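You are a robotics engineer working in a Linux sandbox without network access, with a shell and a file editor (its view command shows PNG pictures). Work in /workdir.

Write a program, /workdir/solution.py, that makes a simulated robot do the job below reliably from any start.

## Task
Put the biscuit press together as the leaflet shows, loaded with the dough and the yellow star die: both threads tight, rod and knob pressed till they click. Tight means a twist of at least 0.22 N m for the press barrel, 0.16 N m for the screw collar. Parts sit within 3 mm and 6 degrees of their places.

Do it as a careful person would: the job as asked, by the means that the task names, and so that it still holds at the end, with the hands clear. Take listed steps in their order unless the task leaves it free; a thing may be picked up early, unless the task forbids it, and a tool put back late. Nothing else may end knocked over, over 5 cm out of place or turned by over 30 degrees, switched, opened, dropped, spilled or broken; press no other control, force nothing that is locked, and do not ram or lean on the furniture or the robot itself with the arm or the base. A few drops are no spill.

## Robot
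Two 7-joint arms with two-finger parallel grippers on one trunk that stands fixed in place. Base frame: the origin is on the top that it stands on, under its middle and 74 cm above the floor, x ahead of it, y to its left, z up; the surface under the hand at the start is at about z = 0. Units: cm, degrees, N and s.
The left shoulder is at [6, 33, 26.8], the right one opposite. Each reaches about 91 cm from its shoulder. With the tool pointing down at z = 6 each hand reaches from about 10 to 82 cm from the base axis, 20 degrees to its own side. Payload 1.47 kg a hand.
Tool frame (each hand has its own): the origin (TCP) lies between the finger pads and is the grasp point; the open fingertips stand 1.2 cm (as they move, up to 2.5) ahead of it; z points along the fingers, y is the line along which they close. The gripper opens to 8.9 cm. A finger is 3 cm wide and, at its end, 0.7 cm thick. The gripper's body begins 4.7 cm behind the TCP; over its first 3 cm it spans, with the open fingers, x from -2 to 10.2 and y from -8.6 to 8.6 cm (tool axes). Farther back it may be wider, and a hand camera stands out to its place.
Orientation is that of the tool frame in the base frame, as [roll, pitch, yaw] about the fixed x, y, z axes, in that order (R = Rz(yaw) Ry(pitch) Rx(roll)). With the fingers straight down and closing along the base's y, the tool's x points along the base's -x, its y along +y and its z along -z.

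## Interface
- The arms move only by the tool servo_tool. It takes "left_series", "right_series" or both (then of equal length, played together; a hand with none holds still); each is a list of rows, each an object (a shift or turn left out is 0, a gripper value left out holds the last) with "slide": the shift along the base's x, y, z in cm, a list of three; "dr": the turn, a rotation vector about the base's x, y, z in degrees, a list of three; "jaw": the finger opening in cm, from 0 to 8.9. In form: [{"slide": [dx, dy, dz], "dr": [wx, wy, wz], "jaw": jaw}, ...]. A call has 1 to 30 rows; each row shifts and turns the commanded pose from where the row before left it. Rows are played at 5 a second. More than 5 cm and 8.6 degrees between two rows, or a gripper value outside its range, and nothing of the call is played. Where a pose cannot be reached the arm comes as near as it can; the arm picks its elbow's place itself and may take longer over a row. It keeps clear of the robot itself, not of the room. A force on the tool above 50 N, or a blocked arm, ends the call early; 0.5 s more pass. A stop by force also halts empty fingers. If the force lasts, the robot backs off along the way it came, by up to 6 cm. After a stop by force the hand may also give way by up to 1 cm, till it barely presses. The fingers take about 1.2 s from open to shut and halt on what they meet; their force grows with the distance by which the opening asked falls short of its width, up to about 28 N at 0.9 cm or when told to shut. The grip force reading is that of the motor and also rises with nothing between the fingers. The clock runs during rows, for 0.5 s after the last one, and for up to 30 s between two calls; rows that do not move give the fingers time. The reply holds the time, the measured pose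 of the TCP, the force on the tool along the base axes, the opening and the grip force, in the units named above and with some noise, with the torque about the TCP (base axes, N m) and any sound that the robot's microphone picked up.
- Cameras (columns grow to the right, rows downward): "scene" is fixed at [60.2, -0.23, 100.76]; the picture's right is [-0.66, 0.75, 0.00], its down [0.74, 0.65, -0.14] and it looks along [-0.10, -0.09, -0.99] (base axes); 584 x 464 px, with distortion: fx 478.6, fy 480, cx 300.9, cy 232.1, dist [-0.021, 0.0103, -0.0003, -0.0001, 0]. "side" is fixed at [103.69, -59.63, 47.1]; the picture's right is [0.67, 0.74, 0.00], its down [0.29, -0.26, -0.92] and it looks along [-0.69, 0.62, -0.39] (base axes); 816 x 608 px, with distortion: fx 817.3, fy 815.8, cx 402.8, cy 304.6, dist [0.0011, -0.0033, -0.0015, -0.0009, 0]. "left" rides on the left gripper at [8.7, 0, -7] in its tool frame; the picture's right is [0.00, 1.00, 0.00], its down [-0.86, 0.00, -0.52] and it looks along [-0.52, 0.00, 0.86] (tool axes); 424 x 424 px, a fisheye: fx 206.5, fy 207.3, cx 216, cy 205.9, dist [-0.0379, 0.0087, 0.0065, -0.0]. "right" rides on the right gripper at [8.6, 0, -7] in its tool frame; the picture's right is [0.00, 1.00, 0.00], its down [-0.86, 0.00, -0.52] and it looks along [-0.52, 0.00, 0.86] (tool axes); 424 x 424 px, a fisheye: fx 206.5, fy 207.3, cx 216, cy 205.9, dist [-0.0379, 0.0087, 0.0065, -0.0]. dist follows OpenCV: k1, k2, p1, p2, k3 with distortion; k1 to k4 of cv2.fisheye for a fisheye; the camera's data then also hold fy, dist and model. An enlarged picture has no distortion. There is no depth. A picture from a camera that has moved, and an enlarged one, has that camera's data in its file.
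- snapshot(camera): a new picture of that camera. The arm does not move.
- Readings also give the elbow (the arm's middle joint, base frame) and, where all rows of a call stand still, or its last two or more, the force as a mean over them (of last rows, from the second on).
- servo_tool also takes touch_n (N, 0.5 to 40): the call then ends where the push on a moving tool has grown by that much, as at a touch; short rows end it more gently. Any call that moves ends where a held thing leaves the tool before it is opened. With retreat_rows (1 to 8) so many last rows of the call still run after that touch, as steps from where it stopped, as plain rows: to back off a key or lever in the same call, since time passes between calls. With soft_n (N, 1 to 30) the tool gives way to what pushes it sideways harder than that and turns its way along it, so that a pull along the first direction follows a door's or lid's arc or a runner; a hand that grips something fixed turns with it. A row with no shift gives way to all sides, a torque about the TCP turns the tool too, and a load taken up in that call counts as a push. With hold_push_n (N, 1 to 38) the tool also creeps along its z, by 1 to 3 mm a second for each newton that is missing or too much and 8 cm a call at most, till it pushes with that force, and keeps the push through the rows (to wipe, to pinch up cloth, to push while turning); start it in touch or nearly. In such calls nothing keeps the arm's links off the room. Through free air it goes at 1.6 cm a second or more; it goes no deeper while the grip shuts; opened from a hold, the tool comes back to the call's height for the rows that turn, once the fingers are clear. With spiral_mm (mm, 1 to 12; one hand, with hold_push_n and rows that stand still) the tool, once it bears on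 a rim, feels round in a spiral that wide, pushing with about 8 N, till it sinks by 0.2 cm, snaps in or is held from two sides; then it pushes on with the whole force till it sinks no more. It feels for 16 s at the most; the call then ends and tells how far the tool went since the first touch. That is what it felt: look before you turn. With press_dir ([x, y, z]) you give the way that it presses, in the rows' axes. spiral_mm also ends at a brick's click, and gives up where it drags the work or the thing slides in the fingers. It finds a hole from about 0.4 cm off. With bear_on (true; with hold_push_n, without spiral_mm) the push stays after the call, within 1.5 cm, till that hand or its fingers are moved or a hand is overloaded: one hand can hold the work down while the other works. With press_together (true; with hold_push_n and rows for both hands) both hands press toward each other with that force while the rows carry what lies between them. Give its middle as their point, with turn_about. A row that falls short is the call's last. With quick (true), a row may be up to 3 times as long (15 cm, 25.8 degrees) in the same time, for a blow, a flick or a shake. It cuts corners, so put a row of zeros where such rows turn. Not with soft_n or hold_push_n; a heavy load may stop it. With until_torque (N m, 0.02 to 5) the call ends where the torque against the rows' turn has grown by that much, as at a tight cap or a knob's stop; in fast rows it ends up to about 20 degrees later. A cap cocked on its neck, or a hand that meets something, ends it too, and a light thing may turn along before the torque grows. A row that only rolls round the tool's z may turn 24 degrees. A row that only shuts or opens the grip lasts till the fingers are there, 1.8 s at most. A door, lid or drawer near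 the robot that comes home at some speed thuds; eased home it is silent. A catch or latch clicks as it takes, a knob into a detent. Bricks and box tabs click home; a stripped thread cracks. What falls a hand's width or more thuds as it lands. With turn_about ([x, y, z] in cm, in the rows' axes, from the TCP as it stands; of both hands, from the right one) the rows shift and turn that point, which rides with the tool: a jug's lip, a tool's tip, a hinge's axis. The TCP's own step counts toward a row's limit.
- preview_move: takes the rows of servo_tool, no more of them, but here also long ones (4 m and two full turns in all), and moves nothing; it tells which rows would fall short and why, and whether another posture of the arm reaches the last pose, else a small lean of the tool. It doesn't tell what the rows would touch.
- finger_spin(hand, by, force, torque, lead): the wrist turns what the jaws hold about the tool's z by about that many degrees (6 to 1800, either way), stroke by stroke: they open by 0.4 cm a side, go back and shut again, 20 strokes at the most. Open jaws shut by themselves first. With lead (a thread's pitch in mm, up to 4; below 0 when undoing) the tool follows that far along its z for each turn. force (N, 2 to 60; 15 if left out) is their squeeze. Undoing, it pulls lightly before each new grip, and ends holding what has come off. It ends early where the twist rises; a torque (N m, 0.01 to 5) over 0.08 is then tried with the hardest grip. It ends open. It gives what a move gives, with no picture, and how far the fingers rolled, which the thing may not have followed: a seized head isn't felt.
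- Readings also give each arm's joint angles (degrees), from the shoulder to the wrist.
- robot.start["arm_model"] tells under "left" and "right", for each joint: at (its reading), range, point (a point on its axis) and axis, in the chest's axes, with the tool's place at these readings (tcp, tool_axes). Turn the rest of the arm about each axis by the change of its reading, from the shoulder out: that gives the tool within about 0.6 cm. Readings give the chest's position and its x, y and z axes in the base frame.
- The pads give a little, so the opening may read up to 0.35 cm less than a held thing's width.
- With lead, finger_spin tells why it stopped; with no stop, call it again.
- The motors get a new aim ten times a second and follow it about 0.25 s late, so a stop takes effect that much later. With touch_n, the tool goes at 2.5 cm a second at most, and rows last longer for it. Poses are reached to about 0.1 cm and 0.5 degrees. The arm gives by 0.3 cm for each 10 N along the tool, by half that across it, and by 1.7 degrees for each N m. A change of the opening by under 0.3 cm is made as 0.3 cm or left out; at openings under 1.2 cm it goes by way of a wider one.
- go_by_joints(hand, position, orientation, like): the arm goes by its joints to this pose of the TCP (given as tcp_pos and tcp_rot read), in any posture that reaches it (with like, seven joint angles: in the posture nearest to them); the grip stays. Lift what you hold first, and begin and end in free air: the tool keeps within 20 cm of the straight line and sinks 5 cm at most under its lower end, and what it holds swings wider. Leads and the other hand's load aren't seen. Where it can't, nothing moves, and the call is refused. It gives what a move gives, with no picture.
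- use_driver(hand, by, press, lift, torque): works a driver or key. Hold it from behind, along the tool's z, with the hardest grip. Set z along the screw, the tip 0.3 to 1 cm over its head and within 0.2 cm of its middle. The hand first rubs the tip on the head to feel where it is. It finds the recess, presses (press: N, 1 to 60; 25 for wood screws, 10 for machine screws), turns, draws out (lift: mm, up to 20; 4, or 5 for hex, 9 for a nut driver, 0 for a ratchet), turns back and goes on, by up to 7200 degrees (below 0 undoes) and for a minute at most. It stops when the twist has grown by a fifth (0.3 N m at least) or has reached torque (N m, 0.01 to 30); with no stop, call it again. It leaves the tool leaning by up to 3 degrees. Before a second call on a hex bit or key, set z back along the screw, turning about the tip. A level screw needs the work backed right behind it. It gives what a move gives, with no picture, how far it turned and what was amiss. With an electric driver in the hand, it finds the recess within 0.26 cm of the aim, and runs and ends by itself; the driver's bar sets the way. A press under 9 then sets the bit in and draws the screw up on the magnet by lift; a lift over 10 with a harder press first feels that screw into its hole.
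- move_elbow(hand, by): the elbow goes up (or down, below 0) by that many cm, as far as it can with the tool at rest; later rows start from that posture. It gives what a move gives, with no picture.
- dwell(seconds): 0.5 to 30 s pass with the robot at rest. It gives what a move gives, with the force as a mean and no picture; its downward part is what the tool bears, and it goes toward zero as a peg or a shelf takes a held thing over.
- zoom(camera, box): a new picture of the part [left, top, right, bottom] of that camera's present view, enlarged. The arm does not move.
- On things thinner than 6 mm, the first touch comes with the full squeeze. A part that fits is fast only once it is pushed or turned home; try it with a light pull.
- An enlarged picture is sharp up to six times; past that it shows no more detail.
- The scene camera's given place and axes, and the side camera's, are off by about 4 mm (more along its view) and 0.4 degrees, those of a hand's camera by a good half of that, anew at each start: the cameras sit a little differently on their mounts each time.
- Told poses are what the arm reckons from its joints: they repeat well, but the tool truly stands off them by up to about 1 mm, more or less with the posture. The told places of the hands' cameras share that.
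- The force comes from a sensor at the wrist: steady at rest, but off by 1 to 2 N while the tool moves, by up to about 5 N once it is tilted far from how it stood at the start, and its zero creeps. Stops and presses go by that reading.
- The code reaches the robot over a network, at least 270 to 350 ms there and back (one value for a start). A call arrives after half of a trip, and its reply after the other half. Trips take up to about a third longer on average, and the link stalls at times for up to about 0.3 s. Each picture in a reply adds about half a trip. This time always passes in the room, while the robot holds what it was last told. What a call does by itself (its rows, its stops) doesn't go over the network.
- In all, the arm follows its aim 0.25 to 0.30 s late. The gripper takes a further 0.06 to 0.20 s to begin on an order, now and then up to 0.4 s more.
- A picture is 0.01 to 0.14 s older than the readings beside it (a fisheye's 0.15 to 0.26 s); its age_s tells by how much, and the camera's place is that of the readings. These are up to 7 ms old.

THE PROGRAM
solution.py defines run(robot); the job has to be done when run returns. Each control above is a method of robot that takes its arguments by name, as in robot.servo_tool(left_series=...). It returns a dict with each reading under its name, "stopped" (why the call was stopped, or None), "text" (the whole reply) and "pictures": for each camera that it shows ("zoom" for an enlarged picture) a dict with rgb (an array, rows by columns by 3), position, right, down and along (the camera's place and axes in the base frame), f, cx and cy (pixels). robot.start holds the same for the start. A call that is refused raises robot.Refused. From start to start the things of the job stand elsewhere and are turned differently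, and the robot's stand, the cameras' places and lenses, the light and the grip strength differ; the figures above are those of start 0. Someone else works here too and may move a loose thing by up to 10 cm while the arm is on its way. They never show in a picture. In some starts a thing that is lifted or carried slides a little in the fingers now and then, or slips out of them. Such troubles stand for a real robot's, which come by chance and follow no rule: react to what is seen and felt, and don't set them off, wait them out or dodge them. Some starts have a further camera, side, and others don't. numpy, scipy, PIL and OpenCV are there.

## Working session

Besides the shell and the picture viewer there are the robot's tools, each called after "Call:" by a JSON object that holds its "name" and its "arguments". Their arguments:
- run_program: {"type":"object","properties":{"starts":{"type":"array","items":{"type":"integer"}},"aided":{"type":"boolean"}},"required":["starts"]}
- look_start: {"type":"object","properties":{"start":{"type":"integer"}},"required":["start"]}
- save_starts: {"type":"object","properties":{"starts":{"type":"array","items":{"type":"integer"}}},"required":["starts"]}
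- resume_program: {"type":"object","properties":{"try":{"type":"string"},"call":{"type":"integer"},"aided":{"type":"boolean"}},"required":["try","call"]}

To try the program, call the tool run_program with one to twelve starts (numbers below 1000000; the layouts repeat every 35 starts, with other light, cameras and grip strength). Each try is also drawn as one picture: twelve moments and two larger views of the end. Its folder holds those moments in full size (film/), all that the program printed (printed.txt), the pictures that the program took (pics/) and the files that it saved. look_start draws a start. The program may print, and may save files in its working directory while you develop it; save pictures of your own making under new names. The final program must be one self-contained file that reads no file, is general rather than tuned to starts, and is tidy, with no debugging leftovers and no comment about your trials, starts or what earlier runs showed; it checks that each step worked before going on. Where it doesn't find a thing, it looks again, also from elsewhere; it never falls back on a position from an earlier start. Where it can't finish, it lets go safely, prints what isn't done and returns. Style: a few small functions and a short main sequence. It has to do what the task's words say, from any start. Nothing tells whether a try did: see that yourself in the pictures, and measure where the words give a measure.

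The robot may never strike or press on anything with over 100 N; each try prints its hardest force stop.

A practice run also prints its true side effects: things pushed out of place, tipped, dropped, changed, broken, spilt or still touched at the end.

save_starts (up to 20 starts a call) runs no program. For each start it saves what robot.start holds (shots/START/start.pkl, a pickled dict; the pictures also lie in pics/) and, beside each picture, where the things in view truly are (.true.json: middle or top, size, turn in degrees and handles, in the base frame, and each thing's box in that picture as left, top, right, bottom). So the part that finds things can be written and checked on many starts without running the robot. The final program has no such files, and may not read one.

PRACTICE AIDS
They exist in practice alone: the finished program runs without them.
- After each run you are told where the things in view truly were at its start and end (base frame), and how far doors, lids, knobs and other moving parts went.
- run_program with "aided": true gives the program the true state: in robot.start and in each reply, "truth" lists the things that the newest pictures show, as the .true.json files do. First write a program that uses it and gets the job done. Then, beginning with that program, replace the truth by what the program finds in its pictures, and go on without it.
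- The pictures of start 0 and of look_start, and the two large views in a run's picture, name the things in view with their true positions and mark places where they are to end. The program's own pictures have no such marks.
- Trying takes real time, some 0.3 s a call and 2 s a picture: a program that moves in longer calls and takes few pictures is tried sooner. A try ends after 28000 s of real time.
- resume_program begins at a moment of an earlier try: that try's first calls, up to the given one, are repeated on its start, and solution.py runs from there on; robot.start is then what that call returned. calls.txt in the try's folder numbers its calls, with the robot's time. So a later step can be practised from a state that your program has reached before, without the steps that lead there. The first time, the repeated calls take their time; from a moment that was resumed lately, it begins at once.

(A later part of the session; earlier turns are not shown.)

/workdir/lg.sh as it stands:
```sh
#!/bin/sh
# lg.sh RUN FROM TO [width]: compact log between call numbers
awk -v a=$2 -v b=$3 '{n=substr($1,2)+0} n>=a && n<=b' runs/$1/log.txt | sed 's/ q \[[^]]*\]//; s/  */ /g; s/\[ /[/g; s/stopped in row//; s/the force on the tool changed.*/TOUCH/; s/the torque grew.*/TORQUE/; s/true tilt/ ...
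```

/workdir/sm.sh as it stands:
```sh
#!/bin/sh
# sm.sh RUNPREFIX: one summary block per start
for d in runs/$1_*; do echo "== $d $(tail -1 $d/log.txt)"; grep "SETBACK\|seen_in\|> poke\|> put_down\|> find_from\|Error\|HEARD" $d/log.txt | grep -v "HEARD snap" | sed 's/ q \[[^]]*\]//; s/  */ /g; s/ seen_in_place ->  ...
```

```bash
cd /workdir; sh lg.sh 018_start1 25 32 130; echo; sh lg.sh 018_start1 236 241 130;  sh lg.sh 018_start1 253 255 130; echo; sh lg.sh 018_start2 232 237 130; sh lg.sh 018_start2 249 252 130; echo; sh lg.sh 018_start2 50 58 130; echo;  sh lg.sh 018_start0 486 513 130; echo; sh lg.sh 018_start4 502 540 130 | grep -v joints
```

```text
[25] t38 R 9 rows [53.48 -21.41 4.57] F [-0.1 -0.2 0. ] Mz 0.01 op 7.62 0.1 
[26] t40 R jaw 0.0 [53.5 -21.4 4.59] F [0.1 -0.3 0.3] Mz 0.0 op 4.93 27.1 
[27] t43 R 10 rows [53.49 -21.44 13.6 ] F [0.1 0. -0.4] Mz 0.0 op 4.93 27.1 
[27] > put_in ['right', 'die']
[27] > line_up ['right', 'die']
[28] t44 L jaw 8.9 [35.01 31.01 31.94] F [0. -0.1 -0.1] Mz 0.01 op 8.9 0.1 
[29] t47 L joints [47.96 16.55 19. ] F [-0.3 -0.6 -1.6] Mz 0.05 op 8.9 0.1 
[30] t48 R joints [53.5 -21.45 16.09] F [0.4 0. -0.3] Mz 0.0 op 4.93 27.4 
[31] t51 R joints [51.92 -10.58 16.23] F [0.2 -0.1 -0.1] Mz 0.0 op 1.44 1.7 HEARD thud STOP stopped  the held thing left the tool;
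[31] SETBACK in line_up stopped  the held thing left the tool; the commanded pose is now the measured one
[31] > recover []
[32] REFUSED dwell the die slipped from the fingers {}
[32] SETBACK in recover the die slipped from the fingers
[32] > recover []

[236] t480 R joints [43.03 -15.82 13.57] F [0. 0.1 -0.3] Mz -0.01 op 6.59 0.0 
[237] rec dough sc 0.81 foot [43.03 -15.81 1.06] tilt 0.0 err [-0.27 -0.11 0.06] tt 0 ['235_right', '237_right']
[238] t482 R joints [42.99 -15.81 12.54] F [-0.5 0.4 -0.6] Mz -0.01 op 6.59 0.1 
[239] t485 R 12 rows [43.03 -15.77 7.96] F [0.2 0.5 -0.4] Mz -0.01 op 6.59 0.1 
[240] t487 R jaw 3.5 [43.05 -15.77 8.04] F [0.6 0.8 1.8] Mz 0.0 op 3.07 14.7 
[240] SETBACK in pick_up the fingers missed the dough
[240] > recover []
[253] rec dough sc 0.83 foot [43.1 -15.72 1.09] tilt 0.0 err [-0.2 0.08 0.09] tt 0 ['251_right', '253_right']
[254] t512 R joints [43.03 -15.65 12.55] F [0. 0.6 -0.4] Mz -0.01 op 6.69 0.1 
[255] t515 R 12 rows [43.01 -15.69 7.97] F [-0.2 0.3 -0.2] Mz -0.02 op 6.69 0.2 

[232] rec dough sc 0.80 foot [52.53 -13.85 1.13] tilt 0.0 err [-0.17 -0.25 0.13] tt 0 ['230_right', '232_right']
[233] t470 R joints [52.43 -13.85 12.6 ] F [0. 0. 0.4] Mz -0.01 op 6.63 0.0 
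[234] t473 R 12 rows [52.42 -13.86 7.84] F [0.4 0.4 0.4] Mz -0.01 op 6.63 0.0 
[235] t476 R jaw 3.5 [52.45 -13.85 7.91] F [0.6 0.5 0.7] Mz -0.01 op 3.55 5.5 
[236] REFUSED servo_tool the dough slipped from the fingers {}
[236] SETBACK in pick_up the dough slipped from the fingers
[236] > recover []
[249] t496 R joints [52.33 -14.22 13.5 ] F [0. 0.3 0.5] Mz 0.0 op 6.63 0.1 
[250] rec dough sc 0.79 foot [52.4 -14.08 1.03] tilt 0.0 err [-0.2 -0.28 0.03] tt 0 ['248_right', '250_right']
[251] t499 R joints [52.37 -14.07 12.54] F [0.3 0.1 0.6] Mz 0.0 op 6.63 0.0 
[252] t502 R 12 rows [52.41 -14.09 7.95] F [0.1 0.2 0.6] Mz 0.0 op 6.63 0.1 

[51] rec press sc 0.74 foot [42.92 -1.61 -0.1 ] tilt 0.0 err [-0.18 0.19 -0.1 ] tt 0 ['051_scene']
[52] rec press sc 0.74 foot [42.93 -1.61 -0.1 ] tilt 0.0 err [-0.17 0.19 -0.1 ] tt 0 ['052_scene']
[53] rec press sc 0.52 foot [42.27 18.71 -0.13] tilt 0.0 err [-0.83 20.51 -0.13] tt 0 ['053_scene']
[53] > find_from_elsewhere ['press']
[54] t75 L joints [41.97 34.01 31.97] F [-0.3 0.2 -0.2] Mz 0.0 op 8.89 0.2 
[56] rec press sc 0.89 foot [42.98 -1.61 -0.2 ] tilt 0.0 err [-0.12 0.19 -0.2 ] tt 0 ['056_left']
[57] rec barrel sc 0.84 foot [44.78 -18.39 2.65] tilt 88.4 err [-0.24 0.11 -0.7 ] tt 90 ['057_scene']
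[57] > pick_up ['barrel']
[58] t80 R joints [42.84 -20.86 21.38] F [-0.1 -0.2 0.1] Mz -0.01 op 7.41 0.1 

[487] rec press sc 0.88 foot [45.16 -10.61 0.12] tilt 0.0 err [0.06 -0.11 0.12] tt 0 ['487_scene']
[488] rec spring sc 0.78 foot [26.85 16.35 0.9 ] tilt 79.6 err [-0.04 -0.15 0.4 ] tt 90 ['488_scene']
[488] > pick_up ['spring']
[489] t987 L jaw 4.5 [34.99 37.96 32.04] F [0. -0.3 0.9] Mz 0.01 op 4.48 0.0 
[490] t989 L joints [34.55 19.02 26.04] F [-0.1 0.1 0.7] Mz 0.01 op 4.48 0.0 
[491] t991 L joints [34.55 19.02 17.18] F [-0.1 -0.2 0.8] Mz 0.02 op 4.48 0.2 
[492] rec spring sc 0.75 foot [26.85 16.2 0.64] tilt 88.0 err [0.01 -0.26 -0.26] tt 90 ['492_left']
[492] > recover []
[494] t996 L jaw 6.5 [34.56 19.03 17.19] F [0. -0.2 0.8] Mz 0.01 op 6.48 0.0 
[495] t997 R jaw 8.9 [34.97 -38. 32.02] F [-0.2 0.2 0.6] Mz 0.0 op 8.84 0.1 
[495] > do_step ['spring']
[495] > survey ['press', 'spring']
[496] t999 L joints [34.61 19.07 25.96] F [-0.2 0.1 0.6] Mz 0.02 op 6.48 0.1 
[497] t1000 L joints [34.98 38.07 32. ] F [0. 0. 1.] Mz 0.0 op 6.48 0.1 
[499] rec press sc 0.88 foot [45.16 -10.61 0.12] tilt 0.0 err [0.06 -0.11 0.12] tt 0 ['499_scene']
[500] rec spring sc 0.78 foot [26.95 16.33 0.98] tilt 77.6 err [0.04 -0.19 0.58] tt 90 ['500_scene']
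[500] > pick_up ['spring']
[501] t1005 L jaw 4.5 [35. 38.02 31.98] F [-0.1 0. 0.9] Mz -0.01 op 4.48 0.1 
[502] t1006 L joints [34.09 18.96 25.96] F [-0.1 -0.1 0.8] Mz 0.0 op 4.48 0.0 
[503] t1008 L joints [34.14 19.01 17.44] F [-0.1 -0.1 0.9] Mz 0.01 op 4.48 0.1 
[504] rec spring sc 0.73 foot [27. 16.18 0.7 ] tilt 83.3 err [0.16 -0.22 0.03] tt 90 ['504_left']
[505] t1011 L joints [33.03 15.28 8.43] F [-0.2 -0.3 0.8] Mz -0.01 op 4.48 0.1 
[506] rec spring sc 0.73 foot [32.86 15.39 1.57] tilt 93.2 err [0.5 -0.15 0.41] tt 90 ['504_left', '506_left']
[507] t1013 L joints [33.01 15.35 7.12] F [0.3 -0.2 0.8] Mz -0.01 op 4.48 0.1 
[508] t1016 L 11 rows [31.85 15.6 3.09] F [0. 0.1 0.7] Mz 0.0 op 4.48 0.1 
[509] t1018 L jaw 0.0 [31.8 15.58 3.09] F [-0.2 0.1 0.8] Mz 0.02 op 2.0 27.5 
[510] t1021 L 10 rows [31.81 15.55 12.09] F [-0.1 0.2 0.4] Mz 0.01 op 2.0 28.0 
[510] > hand_over ['left', 'spring']
[511] t1023 L joints [31.78 15.65 28. ] F [-0.1 -0.1 0.3] Mz -0.01 op 2.0 27.7 
[512] t1025 L joints [48.04 3.05 28.02] F [0.2 0.6 0.5] Mz 0.01 op 1.96 28.0 
[513] REFUSED go_by_joints the spring slipped from the fingers {'position': array([48. , 3. , 24.3]), 'like': array([18.4, 0. , 0.
[513] SETBACK in hand_over the spring slipped from the fingers
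[513] > recover []

[502] rec spring sc 0.67 foot [58.74 7.05 0.93] tilt 90.6 err [-0.02 -0.09 -0.1 ] tt 90 ['502_scene']
[502] > pick_up ['spring']
[503] t1000 L jaw 4.5 [35.08 38. 31.96] F [-0.1 -0.2 0. ] Mz -0.02 op 4.51 0.2 
[506] rec spring sc 0.76 foot [58.49 7.01 0.58] tilt 82.7 err [0.01 -0.11 -0.06] tt 90 ['506_left']
[508] rec spring sc 0.79 foot [58.37 7.18 0.54] tilt 84.3 err [-0.1 0.06 -0.18] tt 90 ['506_left', '508_left']
[510] t1013 L 11 rows [58.32 7.8 2.92] F [-0.2 -0.1 0.3] Mz -0.01 op 4.48 0.1 
[511] t1015 L jaw 0.0 [58.33 7.85 2.95] F [-0.3 -0.1 0.2] Mz -0.02 op 0.0 16.9 
[511] SETBACK in pick_up the fingers missed the spring
[511] > recover []
[513] t1018 L jaw 2.0 [58.32 7.85 2.94] F [-0.3 -0.2 0.2] Mz -0.02 op 1.99 0.1 
[514] t1020 R jaw 8.9 [35.03 -37.99 32. ] F [-0.2 -0.6 -0.3] Mz -0.04 op 8.88 0.1 
[515] t1025 L 11 rows [58.42 6.92 13.05] F [-0.3 0.2 -0.1] Mz -0.03 op 1.99 0.1 
[515] > do_step ['spring']
[515] > survey ['press', 'spring']
[519] rec press sc 0.86 foot [44.53 -1.96 0.01] tilt 0.0 err [-0.07 -0.26 0.01] tt 0 ['519_scene']
[520] rec spring sc 0.02 foot [57.36 6.62 0.5 ] tilt 0.0 err [-10.44 0.02 2.3 ] tt 90 ['520_scene']
[521] rec spring sc 0.68 foot [21.52 15.96 2.7 ] tilt 118.5 err [-43.82 9.49 0.36] tt 90 ['521_scene']
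[521] > pick_up ['spring']
[521] > recover []
[523] t1036 L jaw 4.0 [35.01 37.95 32.04] F [-0.2 0. -0.1] Mz -0.01 op 4.0 0.0 
[524] t1037 R jaw 8.9 [35.03 -37.99 32. ] F [0. -0.8 -0.3] Mz -0.03 op 8.88 0.1 
[524] > do_step ['spring']
[524] > survey ['press', 'spring']
[526] rec press sc 0.86 foot [44.56 -1.95 0.03] tilt 0.0 err [-0.04 -0.25 0.03] tt 0 ['526_scene']
[527] rec spring sc 0.67 foot [21.28 15.97 1.45] tilt 87.3 err [-43.73 9.49 0.58] tt 90 ['527_scene']
[528] rec spring sc 0.76 foot [68.36 3.82 1.74] tilt 97.1 err [-0.03 -0.07 0.4 ] tt 90 ['528_scene']
[528] > pick_up ['spring']
[529] t1042 L jaw 4.5 [35.01 37.95 32.04] F [-0.2 -0.1 -0.1] Mz -0.01 op 4.48 0.1 
[533] rec spring sc 0.81 foot [68.54 3.99 1.03] tilt 89.4 err [0.04 0.1 0.06] tt 90 ['533_left']
[535] rec spring sc 0.82 foot [68.65 3.78 1.04] tilt 101.7 err [0.34 -0.13 -0.53] tt 90 ['533_left', '535_left']
[537] t1058 L 13 rows [68.39 5.27 2.92] F [-0.2 -0.1 0.3] Mz -0.02 op 4.48 0.1 
[538] t1060 L jaw 0.0 [68.39 5.27 2.93] F [-0.3 -0.1 0.4] Mz -0.02 op 1.99 28.3 
[539] t1063 L 10 rows [68.37 5.3 11.82] F [0.1 -0.3 -0.4] Mz -0.02 op 1.99 27.2 
[539] > hand_over ['left', 'spring']
[540] SETBACK in hand_over the spring slipped from the fingers
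[540] > recover []
```

```bash
cd /workdir && ls && wc -l p*.py dbg.py && cat p1_geo.py
```

```text
__pycache__
base0.py
dbg.py
dev.py
exp0.py
exp_torque.py
kin0.py
lg.sh
mk.sh
mont.py
p1_geo.py
p2_see.py
p3_arm.py
p4_job.py
pics
rev0.py
runs
shots
sim.py
sm.sh
solution.py
st5.py
start0
t1.py
v
vt.py
  215 p1_geo.py
  272 p2_see.py
  301 p3_arm.py
  623 p4_job.py
   99 dbg.py
 1510 total
"""Assembles the biscuit press. Units are cm, degrees and N; poses are 4 x 4 matrices."""
from collections import namedtuple
from functools import cache
from itertools import pairwise, product

import cv2
import numpy as np
from scipy.spatial.distance import cdist
from scipy.spatial.transform import Rotation

X, Y, Z = np.eye(3)


class Setback(Exception):
    """A step went wrong in a way that a fresh look and another attempt may mend."""


# ---------------------------------------------------------------- geometry

def unit(v):
    return np.asarray(v, float) / np.linalg.norm(v)


def heading(azimuth, tilt=90):
    a, t = np.radians([azimuth, tilt])
    return np.array([np.cos(a) * np.sin(t), np.sin(a) * np.sin(t), np.cos(t)])


def angle(a, b):
    return np.degrees(np.arccos(np.clip(unit(a) @ unit(b), -1, 1)))


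def frame(origin, z=Z, x=(1, 1e-3, 2e-3)):
    y = unit(np.cross(z, x))
    return np.vstack([np.c_[np.cross(y, unit(z)), y, unit(z), origin], [0, 0, 0, 1]])


def shift(v):
    return frame(v, Z, X)


def turn(degrees, about=(0, 0, 0)):
    """Turn by a rotation vector about a point."""
    pose = np.eye(4)
    pose[:3, :3] = Rotation.from_rotvec(degrees, degrees=True).as_matrix()
    pose[:3, 3] = about - pose[:3, :3] @ about
    return pose


def swing(a, b, about):
    """The shortest turn about a point that takes one direction to another."""
    return turn(unit(np.cross(a, b) + 1e-9) * angle(a, b), about)


def turn_between(a, b):
    return Rotation.from_matrix(b[:3, :3] @ a[:3, :3].T).as_rotvec(degrees=True)


def to_world(pose, points):
    return np.asarray(points, float) @ pose[:3, :3].T + pose[:3, 3]


def to_local(pose, points):
    return (points - pose[:3, 3]) @ pose[:3, :3]


class Round:
    """A solid of revolution about z, made of coloured stretches from one (r, z) to the next."""

    def __init__(self, stretches, colours):
        self.stretches, self.colours = np.array(stretches, float), np.array(colours)
        self.corners = np.unique(self.stretches.reshape(-1, 2), axis=0)
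        self.radius, self.height = self.corners.max(0)
        self.middle = Z * self.height / 2
        self.reach = np.hypot(self.radius, self.height / 2)
        self.colour = "red" if "red" in colours else colours[-1]
        self.mark = Z * self.stretches[self.colours == self.colour, :, 1].mean()

    def cast(self, eye, rays):
        """How many ray lengths away each ray meets the surface, and the colour there."""
        start = self.stretches[:, 0]
        dr, dz = (self.stretches[:, 1] - start).T
        dz = np.where(abs(dz) < 1e-3, 1e-3, dz)
        r0, r1 = start[:, 0] + dr / dz * (eye[2] - start[:, 1]), dr / dz * rays[:, 2:]
        a = (rays[:, :2] ** 2).sum(1)[:, None] - r1 ** 2 + 1e-12
        b = (rays[:, :2] @ eye[:2])[:, None] - r0 * r1
        square = b * b - a * (eye[:2] @ eye[:2] - r0 ** 2)
        t = (-b + np.sqrt(abs(square)) * [[[-1]], [[1]]]) / a
        along = (eye[2] + t * rays[:, 2:] - start[:, 1]) / dz
        t = np.where((square > 0) & (t > 0) & (abs(along - .5) <= .5), t, np.inf).min(0)
        return t.min(1), self.colours[t.argmin(1)]

    def edges(self, eye, step):
        """Points and tangents along the rims and the two side contours."""
        points, tangents = [], []
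        for r, z in self.corners[self.corners[:, 0] > 0]:
            a = np.linspace(0, 2 * np.pi, max(10, int(6.3 * r / step)), endpoint=False)
            points.append(np.c_[r * np.cos(a), r * np.sin(a), 0 * a + z])
            tangents.append(np.c_[-np.sin(a), np.cos(a), 0 * a])
        for (r0, z0), (r1, z1) in self.stretches:
            if z1 - z0 < step:
                continue
            graze = (r0 + (r1 - r0) / (z1 - z0) * (eye[2] - z0)) / (np.hypot(*eye[:2]) + 1e-6)
            for side in (-1, 1) if abs(graze) < 1 else ():
                out = heading(np.degrees(np.arctan2(eye[1], eye[0]) + side * np.arccos(graze)))
                line = out * (r1 - r0) + Z * (z1 - z0)
                part = np.arange(step / 2, z1 - z0, step)[:, None] / (z1 - z0)
                points.append(out * r0 + Z * z0 + part * line)
                tangents.append(np.tile(unit(line), (len(part), 1)))
        return np.vstack(points), np.vstack(tangents)

    def distance(self, points):
        """Distance to the outer surface, below 0 inside."""
        r, z = np.hypot(points[:, :1], points[:, 1:2]), points[:, 2:]
        walls = self.stretches[self.stretches[:, 1, 1] > self.stretches[:, 0, 1]]
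        gaps = np.array([r - walls[:, :, 0].mean(1), np.maximum(walls[:, 0, 1] - z, z - walls[:, 1, 1])])
        return (np.linalg.norm(gaps.clip(0), axis=0) + gaps.max(0).clip(None, 0)).min(1)


def lathe(outline, colours):
    return Round(list(zip(outline, outline[1:])), np.resize(colours.split(), len(outline) - 1))


def stack(heights):
    """The named parts on one axis, each at its height."""
    return Round(np.vstack([SHAPES[name].stretches + [0, z] for name, z in heights.items()]),
                 np.concatenate([SHAPES[name].colours for name in heights]))


class Box:
    """A box between two corners."""

    def __init__(self, low, high, colour="board"):
        self.low, self.high = np.sort([low, high], axis=0).astype(float)
        self.colour, self.colours = colour, np.array([colour])
        self.middle = self.mark = (self.low + self.high) / 2
        self.reach = np.linalg.norm(self.high - self.middle)

    def cast(self, eye, rays):
        t = (np.array([self.low, self.high])[:, None] - eye) / (rays + 1e-9)
        near, far = t.min(0).max(1), t.max(0).min(1)
        return np.where((near < far) & (near > 0), near, np.inf), self.colours.repeat(len(rays))

    def edges(self, eye=None, step=1.0):
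        points, tangents = [], []
        for k in range(3):
            lines = [np.linspace(a, b, 2 + (i == k) * int((b - a) / step))
                     for i, (a, b) in enumerate(zip(self.low, self.high))]
            points += product(*lines)
            tangents += [np.eye(3)[k]] * 4 * len(lines[k])
        return np.array(points), np.array(tangents)

    def distance(self, points):
        gaps = np.maximum(self.low - points, points - self.high)
        return np.linalg.norm(gaps.clip(0), axis=1) + gaps.max(1).clip(None, 0)


class Balls:
    """Balls about points."""

    def __init__(self, centres, radii):
        self.centres, self.radii, self.middle = centres, radii, centres.mean(0)
        self.reach = (np.linalg.norm(centres - self.middle, axis=1) + radii).max()

    def distance(self, points):
        return (cdist(points, self.centres) - self.radii).min(1)


class Thing:
    """A shape at a pose."""

    def __init__(self, shape, pose, score=0.0):
        self.shape, self.pose, self.score = shape, pose, score
        self.foot, self.axis = pose[:3, 3], pose[:3, 2]
        self.middle = to_world(pose, shape.middle)

    def moved(self, motion):
        return Thing(self.shape, motion @ self.pose, self.score)

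    def cast(self, eye, rays):
        return self.shape.cast(to_local(self.pose, eye), rays @ self.pose[:3, :3])

    def distance(self, points):
        return self.shape.distance(to_local(self.pose, points))


# ---------------------------------------------------------------- what there is

DIE = [(0, 0), (2.4, 0), (2.5, .1), (2.5, .6), (2.4, .7), (0, .7)]
SHAPES = {
    "leaflet": Box((-30.5, -21, -.3), (0, 21, 0), "white"),
    "board": Box((-12.5, -9.5, 0), (12.5, 9.5, 1)),
    "peg": lathe([(0, 0), (.45, 0), (.45, 2), (0, 2)], "board"),
    "socket": lathe([(0, 0), (1.4, 0), (1.4, 2.4), (.69, 2.4), (.69, 0)], "board"),
    "die": lathe(DIE, "yellow"),
    "blue die": lathe(DIE, "blue"),
    "pink die": lathe(DIE, "pink"),
    "barrel": lathe([(2.2, 0), (2.5, 0), (2.5, 1.8), (2.5, 8.7), (2.5, 10.5), (2.2, 10.5), (2.2, 8.7),
                     (2.2, 1.8), (2.2, 0)], "white white glass red red red glass white"),
    "ring": lathe([(2, 0), (3.6, 0), (3.6, .25), (2.9, 1.4), (2.9, 3.4), (2.7, 3.4), (2.55, 3.25),
                   (2.55, 1.4), (2, 1.4), (2, 0)], "red"),
    "collar": lathe([(2.55, 0), (2.9, 0), (2.9, 1.8), (1.2, 1.8), (1.2, 2.5), (.56, 2.5), (.56, 1.4),
                     (2.55, 1.4), (2.55, 0)], "red"),
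    "knob": lathe([(.4, 0), (1.05, 0), (1.05, 1.6), (2, 1.6), (2, 2.6), (1.2, 3.1), (0, 3.2), (0, 1.3),
                   (.4, 1.3), (.4, 0)], "red"),
    "piston": lathe([(0, 0), (2.02, 0), (2.15, .13), (2.15, 1.2), (1, 1.2), (1, 3.6), (.72, 3.6),
                     (.52, 3.4), (.52, 2), (0, 2)], "white"),
    "dough": lathe([(0, 0), (1.85, 0), (2.05, .2), (2.05, 6), (1.85, 6.2), (0, 6.2)], "dough"),
    "spring": lathe([(0, 0), (.85, 0), (.85, 5.6), (0, 5.6)], "coil"),
    "rod": lathe([(0, 0), (.5, 0), (.5, 9.2), (.35, 9.2), (.35, 10.5), (0, 10.5)], "any any metal any metal"),
}
STANDING_ROD = stack({"socket": 0, "rod": 0})
# The tilts in which a part can come to rest, the likeliest first; all others only stand upright.
RESTS = {"barrel": (90, 0, 180), "collar": (0, 18, 180, 90), "knob": (0, 180, 60, 90), "piston": (0, 22, 110),
         "dough": (0, 90), "spring": (0, 90), "rod": (0, 90), "die": (0, 15)}
```

```bash
cd /workdir && cat p2_see.py
```

```text
# ---------------------------------------------------------------- seeing

# Each colour is bounded by lines p * violet + q * cool > limit, measured from the table's own tint.
COLOURS = {
    "red": [(1, 0, .35), (0, -1, 0)],
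    "pink": [(1, 0, .28), (0, 1, .04), (.8, -1, 0)],
    "blue": [(0, 1, .62)],
    "yellow": [(-1, 0, .3)],
    "dough": [(-3, 0, .15), (1, 0, -.3)],
    "white": [(0, 1, .3), (0, -1, -.62), (-1, 0, -.3)],
    "metal": [(0, 1, .27), (-1, 0, -.35)],
    "coil": [(2, 1, .36), (-1, 0, -.35)],
    "wood": [(0, -1, -.2), (0, 1, -.2), (1, 0, -.12), (-1, 0, -.12)],
    "board": [(0, 2, .15), (0, -1, -.28)],
}
TABLE = np.array([(8, -58, -1), (70, 52, 9)])    # where things may be
WAYS = 8                                        # edge directions told apart
LAYER = {colour: WAYS + k for k, colour in enumerate(COLOURS)}


def chroma(rgb):
    r, g, b = np.log(rgb + 4).transpose(2, 0, 1)
    return np.array([r + b - 2 * g, b - r])


def table_tint(rgb):
    violet, cool = chroma(cv2.GaussianBlur(rgb.astype(np.float32), (0, 0), 1.5))
    wood = (abs(violet + .13) < .12) & (abs(cool + .5) < .25)
    return np.array([np.median(violet[wood]), np.percentile(cool[wood], 40)])


def colour_map(rgb, tint, name, scale):
    violet, cool = chroma(rgb) - tint[:, None, None]
    margin = np.min([p * violet + q * cool - limit for p, q, limit in COLOURS[name]], axis=0)
    share = (.5 + margin / .16).clip(0, 1).astype(np.float32)
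    if name == "coil" and scale > 8:            # grey and finely striped, with the gaps filled in
        disc = cv2.getStructuringElement(cv2.MORPH_ELLIPSE, (int(.7 * scale + 1.5) | 1,) * 2)
        shade = np.log(rgb + 8)
        stripes = np.linalg.norm(shade - cv2.GaussianBlur(shade, (0, 0), max(.06 * scale, 1.2)), axis=2)
        share, stripes = (cv2.morphologyEx(m, cv2.MORPH_CLOSE, disc) for m in (share, stripes))
        share = np.minimum(share, (cv2.morphologyEx(stripes, cv2.MORPH_OPEN, disc) * 14 - .5).clip(0))
    return share


class View:
    """An undistorted picture of what lies round a point, and what hides things in it."""

    def __init__(self, picture, tint, point, screens=(), slack=(.03, .03)):
        self.axes = np.array([picture["right"], picture["down"], picture["along"]])
        self.eye, self.f = np.array(picture["position"]), picture["f"]
        self.centre = np.array([picture["cx"], picture["cy"]])
        self.screens, self.slack = screens, np.array(slack)
        self.scale = self.f / (self.axes[2] @ (point - self.eye))
        self.rgb = cv2.GaussianBlur(picture["rgb"].astype(np.float32), (0, 0), .7)
        self.shrink = min(1, 10 / self.scale)
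        self.coil = colour_map(self.rgb, tint, "coil", self.scale)
        small, coil = (cv2.GaussianBlur(cv2.resize(m, None, fx=self.shrink, fy=self.shrink,
                                                   interpolation=cv2.INTER_AREA), (0, 0), .5)
                       for m in (self.rgb, self.coil))
        gx, gy = (cv2.Sobel(np.log(small + 8), -1, *k) / 8 for k in ((1, 0), (0, 1)))
        ways = [np.linalg.norm(gx * np.cos(a) + gy * np.sin(a), axis=2) for a in np.arange(WAYS) * np.pi / WAYS]
        ways = (ways - .6 * np.roll(ways, WAYS // 2, axis=0)).clip(0) ** 2
        hues = [coil if c == "coil" else colour_map(small, tint, c, 0) for c in COLOURS]
        self.layers = np.array([*(ways / (ways + .035 ** 2)), *hues], np.float32)

    def pixels(self, points):
        local = (points - self.eye) @ self.axes.T
        return self.f * local[..., :2] / local[..., 2:] + self.centre

    def rays(self, pixels):
        return np.c_[(pixels - self.centre) / self.f, np.ones(len(pixels))] @ self.axes

    def at_height(self, pixels, z):
        rays = self.rays(np.atleast_2d(pixels))
        return self.eye + rays * (z - self.eye[2]) / rays[:, 2:]

    def shows(self, points, screens):
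        """Which of the points are in the picture with none of the screens in front of them."""
        pixels = self.pixels(points)
        shown = ((pixels > 2) & (pixels < np.array(self.rgb.shape[1::-1]) - 3)).all(1)
        for thing in screens:
            shown &= thing.cast(self.eye, points - self.eye)[0] > 1 - .06 * self.scale / self.f
        return shown

    def before(self, thing):
        """The other things that may stand in front of this one."""
        sight = unit(thing.middle - self.eye)
        return [other for other in self.screens if other.shape is not thing.shape and
                np.linalg.norm(np.cross(other.middle - self.eye, sight)) < other.shape.reach + thing.shape.reach]

    def table_top(self):
        """The outline, in pixels, of all the wood that the picture shows."""
        wood = cv2.erode(np.uint8(self.layers[LAYER["wood"]] > .5), np.ones((7, 7)))
        _, labels, stats, _ = cv2.connectedComponentsWithStats(cv2.dilate(wood, np.ones((7, 7))))
        large = np.flatnonzero(stats[:, cv2.CC_STAT_AREA] > wood.sum() / 10)
        pixels = cv2.findNonZero(np.uint8(np.isin(labels, large) & (labels > 0)))
        return np.zeros((1, 2)) if pixels is None else cv2.convexHull(pixels)[:, 0] / self.shrink

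    def edges(self, thing, step):
        """The thing's visible edge points, their pixels and the edges' normals in the picture."""
        points, tangents = thing.shape.edges(to_local(thing.pose, self.eye), step)
        points, tangents = to_world(thing.pose, points), tangents @ thing.pose[:3, :3].T
        shown = self.shows(points, [thing, *self.before(thing)])
        pixels = self.pixels(points[shown])
        normals = (self.pixels(points[shown] + .01 * tangents[shown]) - pixels) @ [[0, 1], [-1, 0]]
        return points[shown], pixels, normals / (np.linalg.norm(normals, axis=1)[:, None] + 1e-9)

    def match(self, thing, within=0.0):
        """The thing slid level, by that many cm at most, to where it looks most like the picture."""
        shape, home = thing.shape, self.pixels(thing.middle)
        _, rim, normals = self.edges(thing, shape.reach / 8)
        way = np.round(np.arctan2(normals[:, 1], normals[:, 0]) * WAYS / np.pi).astype(int) % WAYS
        grid = home + (np.mgrid[-13:14, -13:14].reshape(2, -1).T * shape.reach / 11
                       * self.f / (self.axes[2] @ (thing.middle - self.eye)))
        depth, colour = thing.cast(self.eye, self.rays(grid))
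        inside = np.isfinite(depth)
        beside = cv2.dilate(inside.reshape(27, 27).astype(np.uint8), np.ones((3, 3))).ravel() > inside
        depth[~inside] = self.axes[2] @ (thing.middle - self.eye)
        shown = self.shows(self.eye + self.rays(grid) * depth[:, None], self.before(thing))
        tinted = inside & shown & np.isin(colour, list(COLOURS))
        if len(rim) < 8:
            return Thing(shape, thing.pose)
        span = int(within * self.scale * self.shrink)
        steps = np.mgrid[-span:span + 1, -span:span + 1].reshape(2, -1).T

        def mean(layer, pixels, default=0.0):
            u, v = np.round((pixels.T + .5) * self.shrink - .5).astype(int)
            height, width = self.layers.shape[1:]
            index = ((layer * height + v) * width + u)[:, None] + steps @ [1, width]
            return (self.layers.take(index, mode="clip").sum(0) + 2 * default) / (len(u) + 2)

        hue = (mean(np.array([LAYER[c] for c in colour[tinted]], int), grid[tinted], .7)
               - .6 * mean(LAYER[shape.colour], grid[beside & shown]))
        edge = hue if shape.colour == "coil" else mean(way, rim)
        scores = np.sqrt(edge.clip(0) * hue.clip(0)) * min(1, 2 * shown[inside].mean() if inside.any() else 0)
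        best = scores.argmax()
        place = self.at_height(home + steps[best] / self.shrink, thing.middle[2])[0]
        return Thing(shape, shift(place - thing.middle) @ thing.pose, float(scores[best]))

    def misfit(self, thing, within):
        """For each edge point: how far off the picture's edge lies, and how much that counts."""
        points, pixels, normals = self.edges(thing, thing.shape.reach / 20)
        if len(points) == 0:
            return points, pixels, normals, np.zeros(0), np.zeros(0)
        image = 5 * self.coil if thing.shape.colour == "coil" else np.sqrt(self.rgb)
        span = max(within * self.scale, 2.0)
        offsets = np.linspace(-span, span, 21)
        ahead, behind = (cv2.remap(image, np.float32(pixels[:, None] + (offsets + s)[:, None] * normals[:, None]),
                                   None, cv2.INTER_LINEAR, borderMode=cv2.BORDER_REPLICATE)
                         for s in np.array([1, -1]) * max(span / 10, 1))
        contrast = np.linalg.norm(np.atleast_3d(ahead - behind), axis=2)
        peak = (contrast[:, 1:-1] >= np.maximum(contrast[:, :-2], contrast[:, 2:])) * contrast[:, 1:-1]
        best = (np.sqrt(peak) * np.exp(-(offsets[1:-1] / span) ** 2)).argmax(1)
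        before, top, after = (contrast[np.arange(len(best)), best + k] for k in range(3))
        fine = ((after - before) / (2 * (2 * top - before - after) + 1e-6)).clip(-1, 1)
        off, noise = offsets[best + 1] + fine * span / 10, max(span / 3, .7)
        sure = 1 - 1 / (1 + (peak.max(1).clip(None, top) / .5) ** 2)
        return points, pixels, normals, off, np.sqrt(sure / (noise ** 2 + off ** 2) * min(1, 100 / len(off)))

    def offset(self, thing, within):
        """Like misfit, for the thing as a whole."""
        found, home = self.match(thing, within), self.pixels(thing.middle)
        weight = np.full(2, found.score * 10 / self.scale)
        return np.tile(thing.middle, (2, 1)), np.tile(home, (2, 1)), np.eye(2), self.pixels(found.middle) - home, weight


def fit(thing, views, loose=(1, 1, 1, 15, 15, 15), within=.5):
    """The thing shifted and turned so that its edges lie on those of all the views.

    Each view may be off sideways, downward and in scale by its own slack.
    """
    sigma = np.r_[loose, np.ravel([[*view.slack, .015] for view in views])]
    state, first = np.zeros(len(sigma)), thing
    for span in [None, *np.geomspace(max(.4, thing.shape.reach / 14), .08, 8)]:
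        rows, gaps = [np.diag(1 / sigma)], [-state / sigma]
        for k, view in enumerate(views):
            own = slice(6 + 3 * k, 9 + 3 * k)
            slips = np.c_[view.axes[:2].T, view.eye - thing.middle]
            seen = thing.moved(shift(slips @ state[own]))
            points, pixels, normals, off, weight = view.misfit(seen, span) if span else view.offset(seen, within)
            pull = np.c_[normals * view.f, -((pixels - view.centre) * normals).sum(1)] @ view.axes
            pull /= (points - view.eye) @ view.axes[2:].T
            row = np.zeros((len(points), len(sigma)))
            row[:, :6], row[:, own] = np.c_[pull, np.radians(np.cross(points - seen.middle, pull))], pull @ slips
            rows.append(row * weight[:, None])
            gaps.append(off * weight)
        state += np.linalg.lstsq(np.vstack(rows), np.concatenate(gaps), rcond=None)[0]
        thing = first.moved(shift(state[:3]) @ turn(state[3:6], first.middle))
    thing.score = np.mean([view.match(thing.moved(shift(slip[:2] @ view.axes[:2])), .11).score
                           for view, slip in zip(views, state[6:].reshape(-1, 3))])
    return thing


def polish(thing, view, pivots, steps=(8, 4)):
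    """The thing swung about its middle, and slid a little, for as long as it matches better."""
    thing = view.match(thing, .5)
    for step in steps:
        for _ in range(4):
            best = max((view.match(thing.moved(turn(sign * step * pivot, thing.middle)), .4)
                        for pivot in pivots for sign in (-1, 1)), key=score)
            if best.score < thing.score + .005:
                break
            thing = best
    return thing


def score(thing):
    return thing.score


def outline(thing, step=.7):
    return to_world(thing.pose, thing.shape.edges(9 * X, step)[0])


def rest_poses(name, shape, tilt):
    """The thing at that tilt, turned every way, at the height where it is likely to rest."""
    if name == "leaflet":
        return [Thing(shape, turn(a * Z) @ turn(60.5 * Y)) for a in range(-9, 10, 3)]
    if name == "board":
        return [Thing(shape, turn(a * Z)) for a in range(-28, 29, 4)]
    if name == "rod" and tilt == 0:
        return [Thing(STANDING_ROD, shift(Z))]
    floor = 2 if "die" in name else .5 * (name != "press")
    things = [Thing(shape, frame(0 * Z, heading(a, tilt))) for a in range(0, 360, 15 if tilt % 180 else 360)]
    return [thing.moved(shift(Z * (floor - outline(thing)[:, 2].min()))) for thing in things]


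def blobs(view, shape, count, screens=()):
    """The points on the table where the shape's colour gathers most, in patches of about its size."""
    share = view.layers[LAYER[shape.colour]]
    pixels = (np.mgrid[:share.shape[0], :share.shape[1]][::-1].reshape(2, -1).T + .5) / view.shrink - .5
    places = view.at_height(pixels, 2.0)
    top = cv2.fillConvexPoly(np.zeros(share.shape), np.int32(view.table_top() * view.shrink), 1).ravel()
    within = top * ((places > TABLE[0]) & (places < TABLE[1])).all(1)
    size = getattr(shape, "radius", shape.reach / 1.5) * view.scale * view.shrink
    share = (cv2.GaussianBlur(share * within.reshape(share.shape), (0, 0), .6 * size, borderType=cv2.BORDER_CONSTANT)
             - isinstance(shape, Round) * cv2.GaussianBlur(share, (0, 0), 2 * size))
    peaks = np.flatnonzero((share == cv2.dilate(share, np.ones((int(size) + 2,) * 2))) & (share > .08))
    places = places[peaks[np.argsort(-share.flat[peaks])]]
    return places[view.shows(places, screens)][:count]


def search(poses, view, point, within):
    """The best match among the poses, each with its colour about where the point is seen."""
    pixel, marks = view.pixels(point), [to_world(thing.pose, thing.shape.mark) for thing in poses]
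    return max((view.match(thing.moved(shift(view.at_height(pixel, mark[2])[0] - mark)), within)
                for thing, mark in zip(poses, marks)), key=score)


def recognise(name, shape, views, point, within=2.5):
    """The thing with its colour near that point, resting in the way that fits the views best."""
    view, tilts, fits = views[-1], RESTS.get(name, (0,)), []
    found = [search(rest_poses(name, shape, tilt), view, point, within) for tilt in tilts]
    for rank, (thing, tilt) in enumerate(zip(found, tilts)):
        if thing.score >= max(map(score, found)) - .25:
            sway = 8 if tilt % 180 else .01
            if tilt % 180:
                thing = polish(thing, view, [Z, unit(np.cross(Z, thing.axis))])
            fits.append((fit(thing, views, (1, 1, .7, sway, sway, sway)), .03 * rank + .03 * (rank > 1)))
    return max(fits, key=lambda found: found[0].score - found[1])[0]


def find_flat(name, view):
    """Fits of the leaflet or a board, one for each patch of its colour, the best first."""
    shape, found = SHAPES[name], []
    for point in blobs(view, shape, 3):
        best = max((search(rest_poses(name, shape, 0), view, point + np.r_[step, 0] * shape.reach / 3,
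                           1 + shape.reach / 4) for step in product((-1, 0, 1), repeat=2)), key=score)
        found.append(fit(polish(best, view, [Z], (1,)), [view], (2, 2, .01, .01, .01, 3)))
    return sorted(found, key=score, reverse=True)
```

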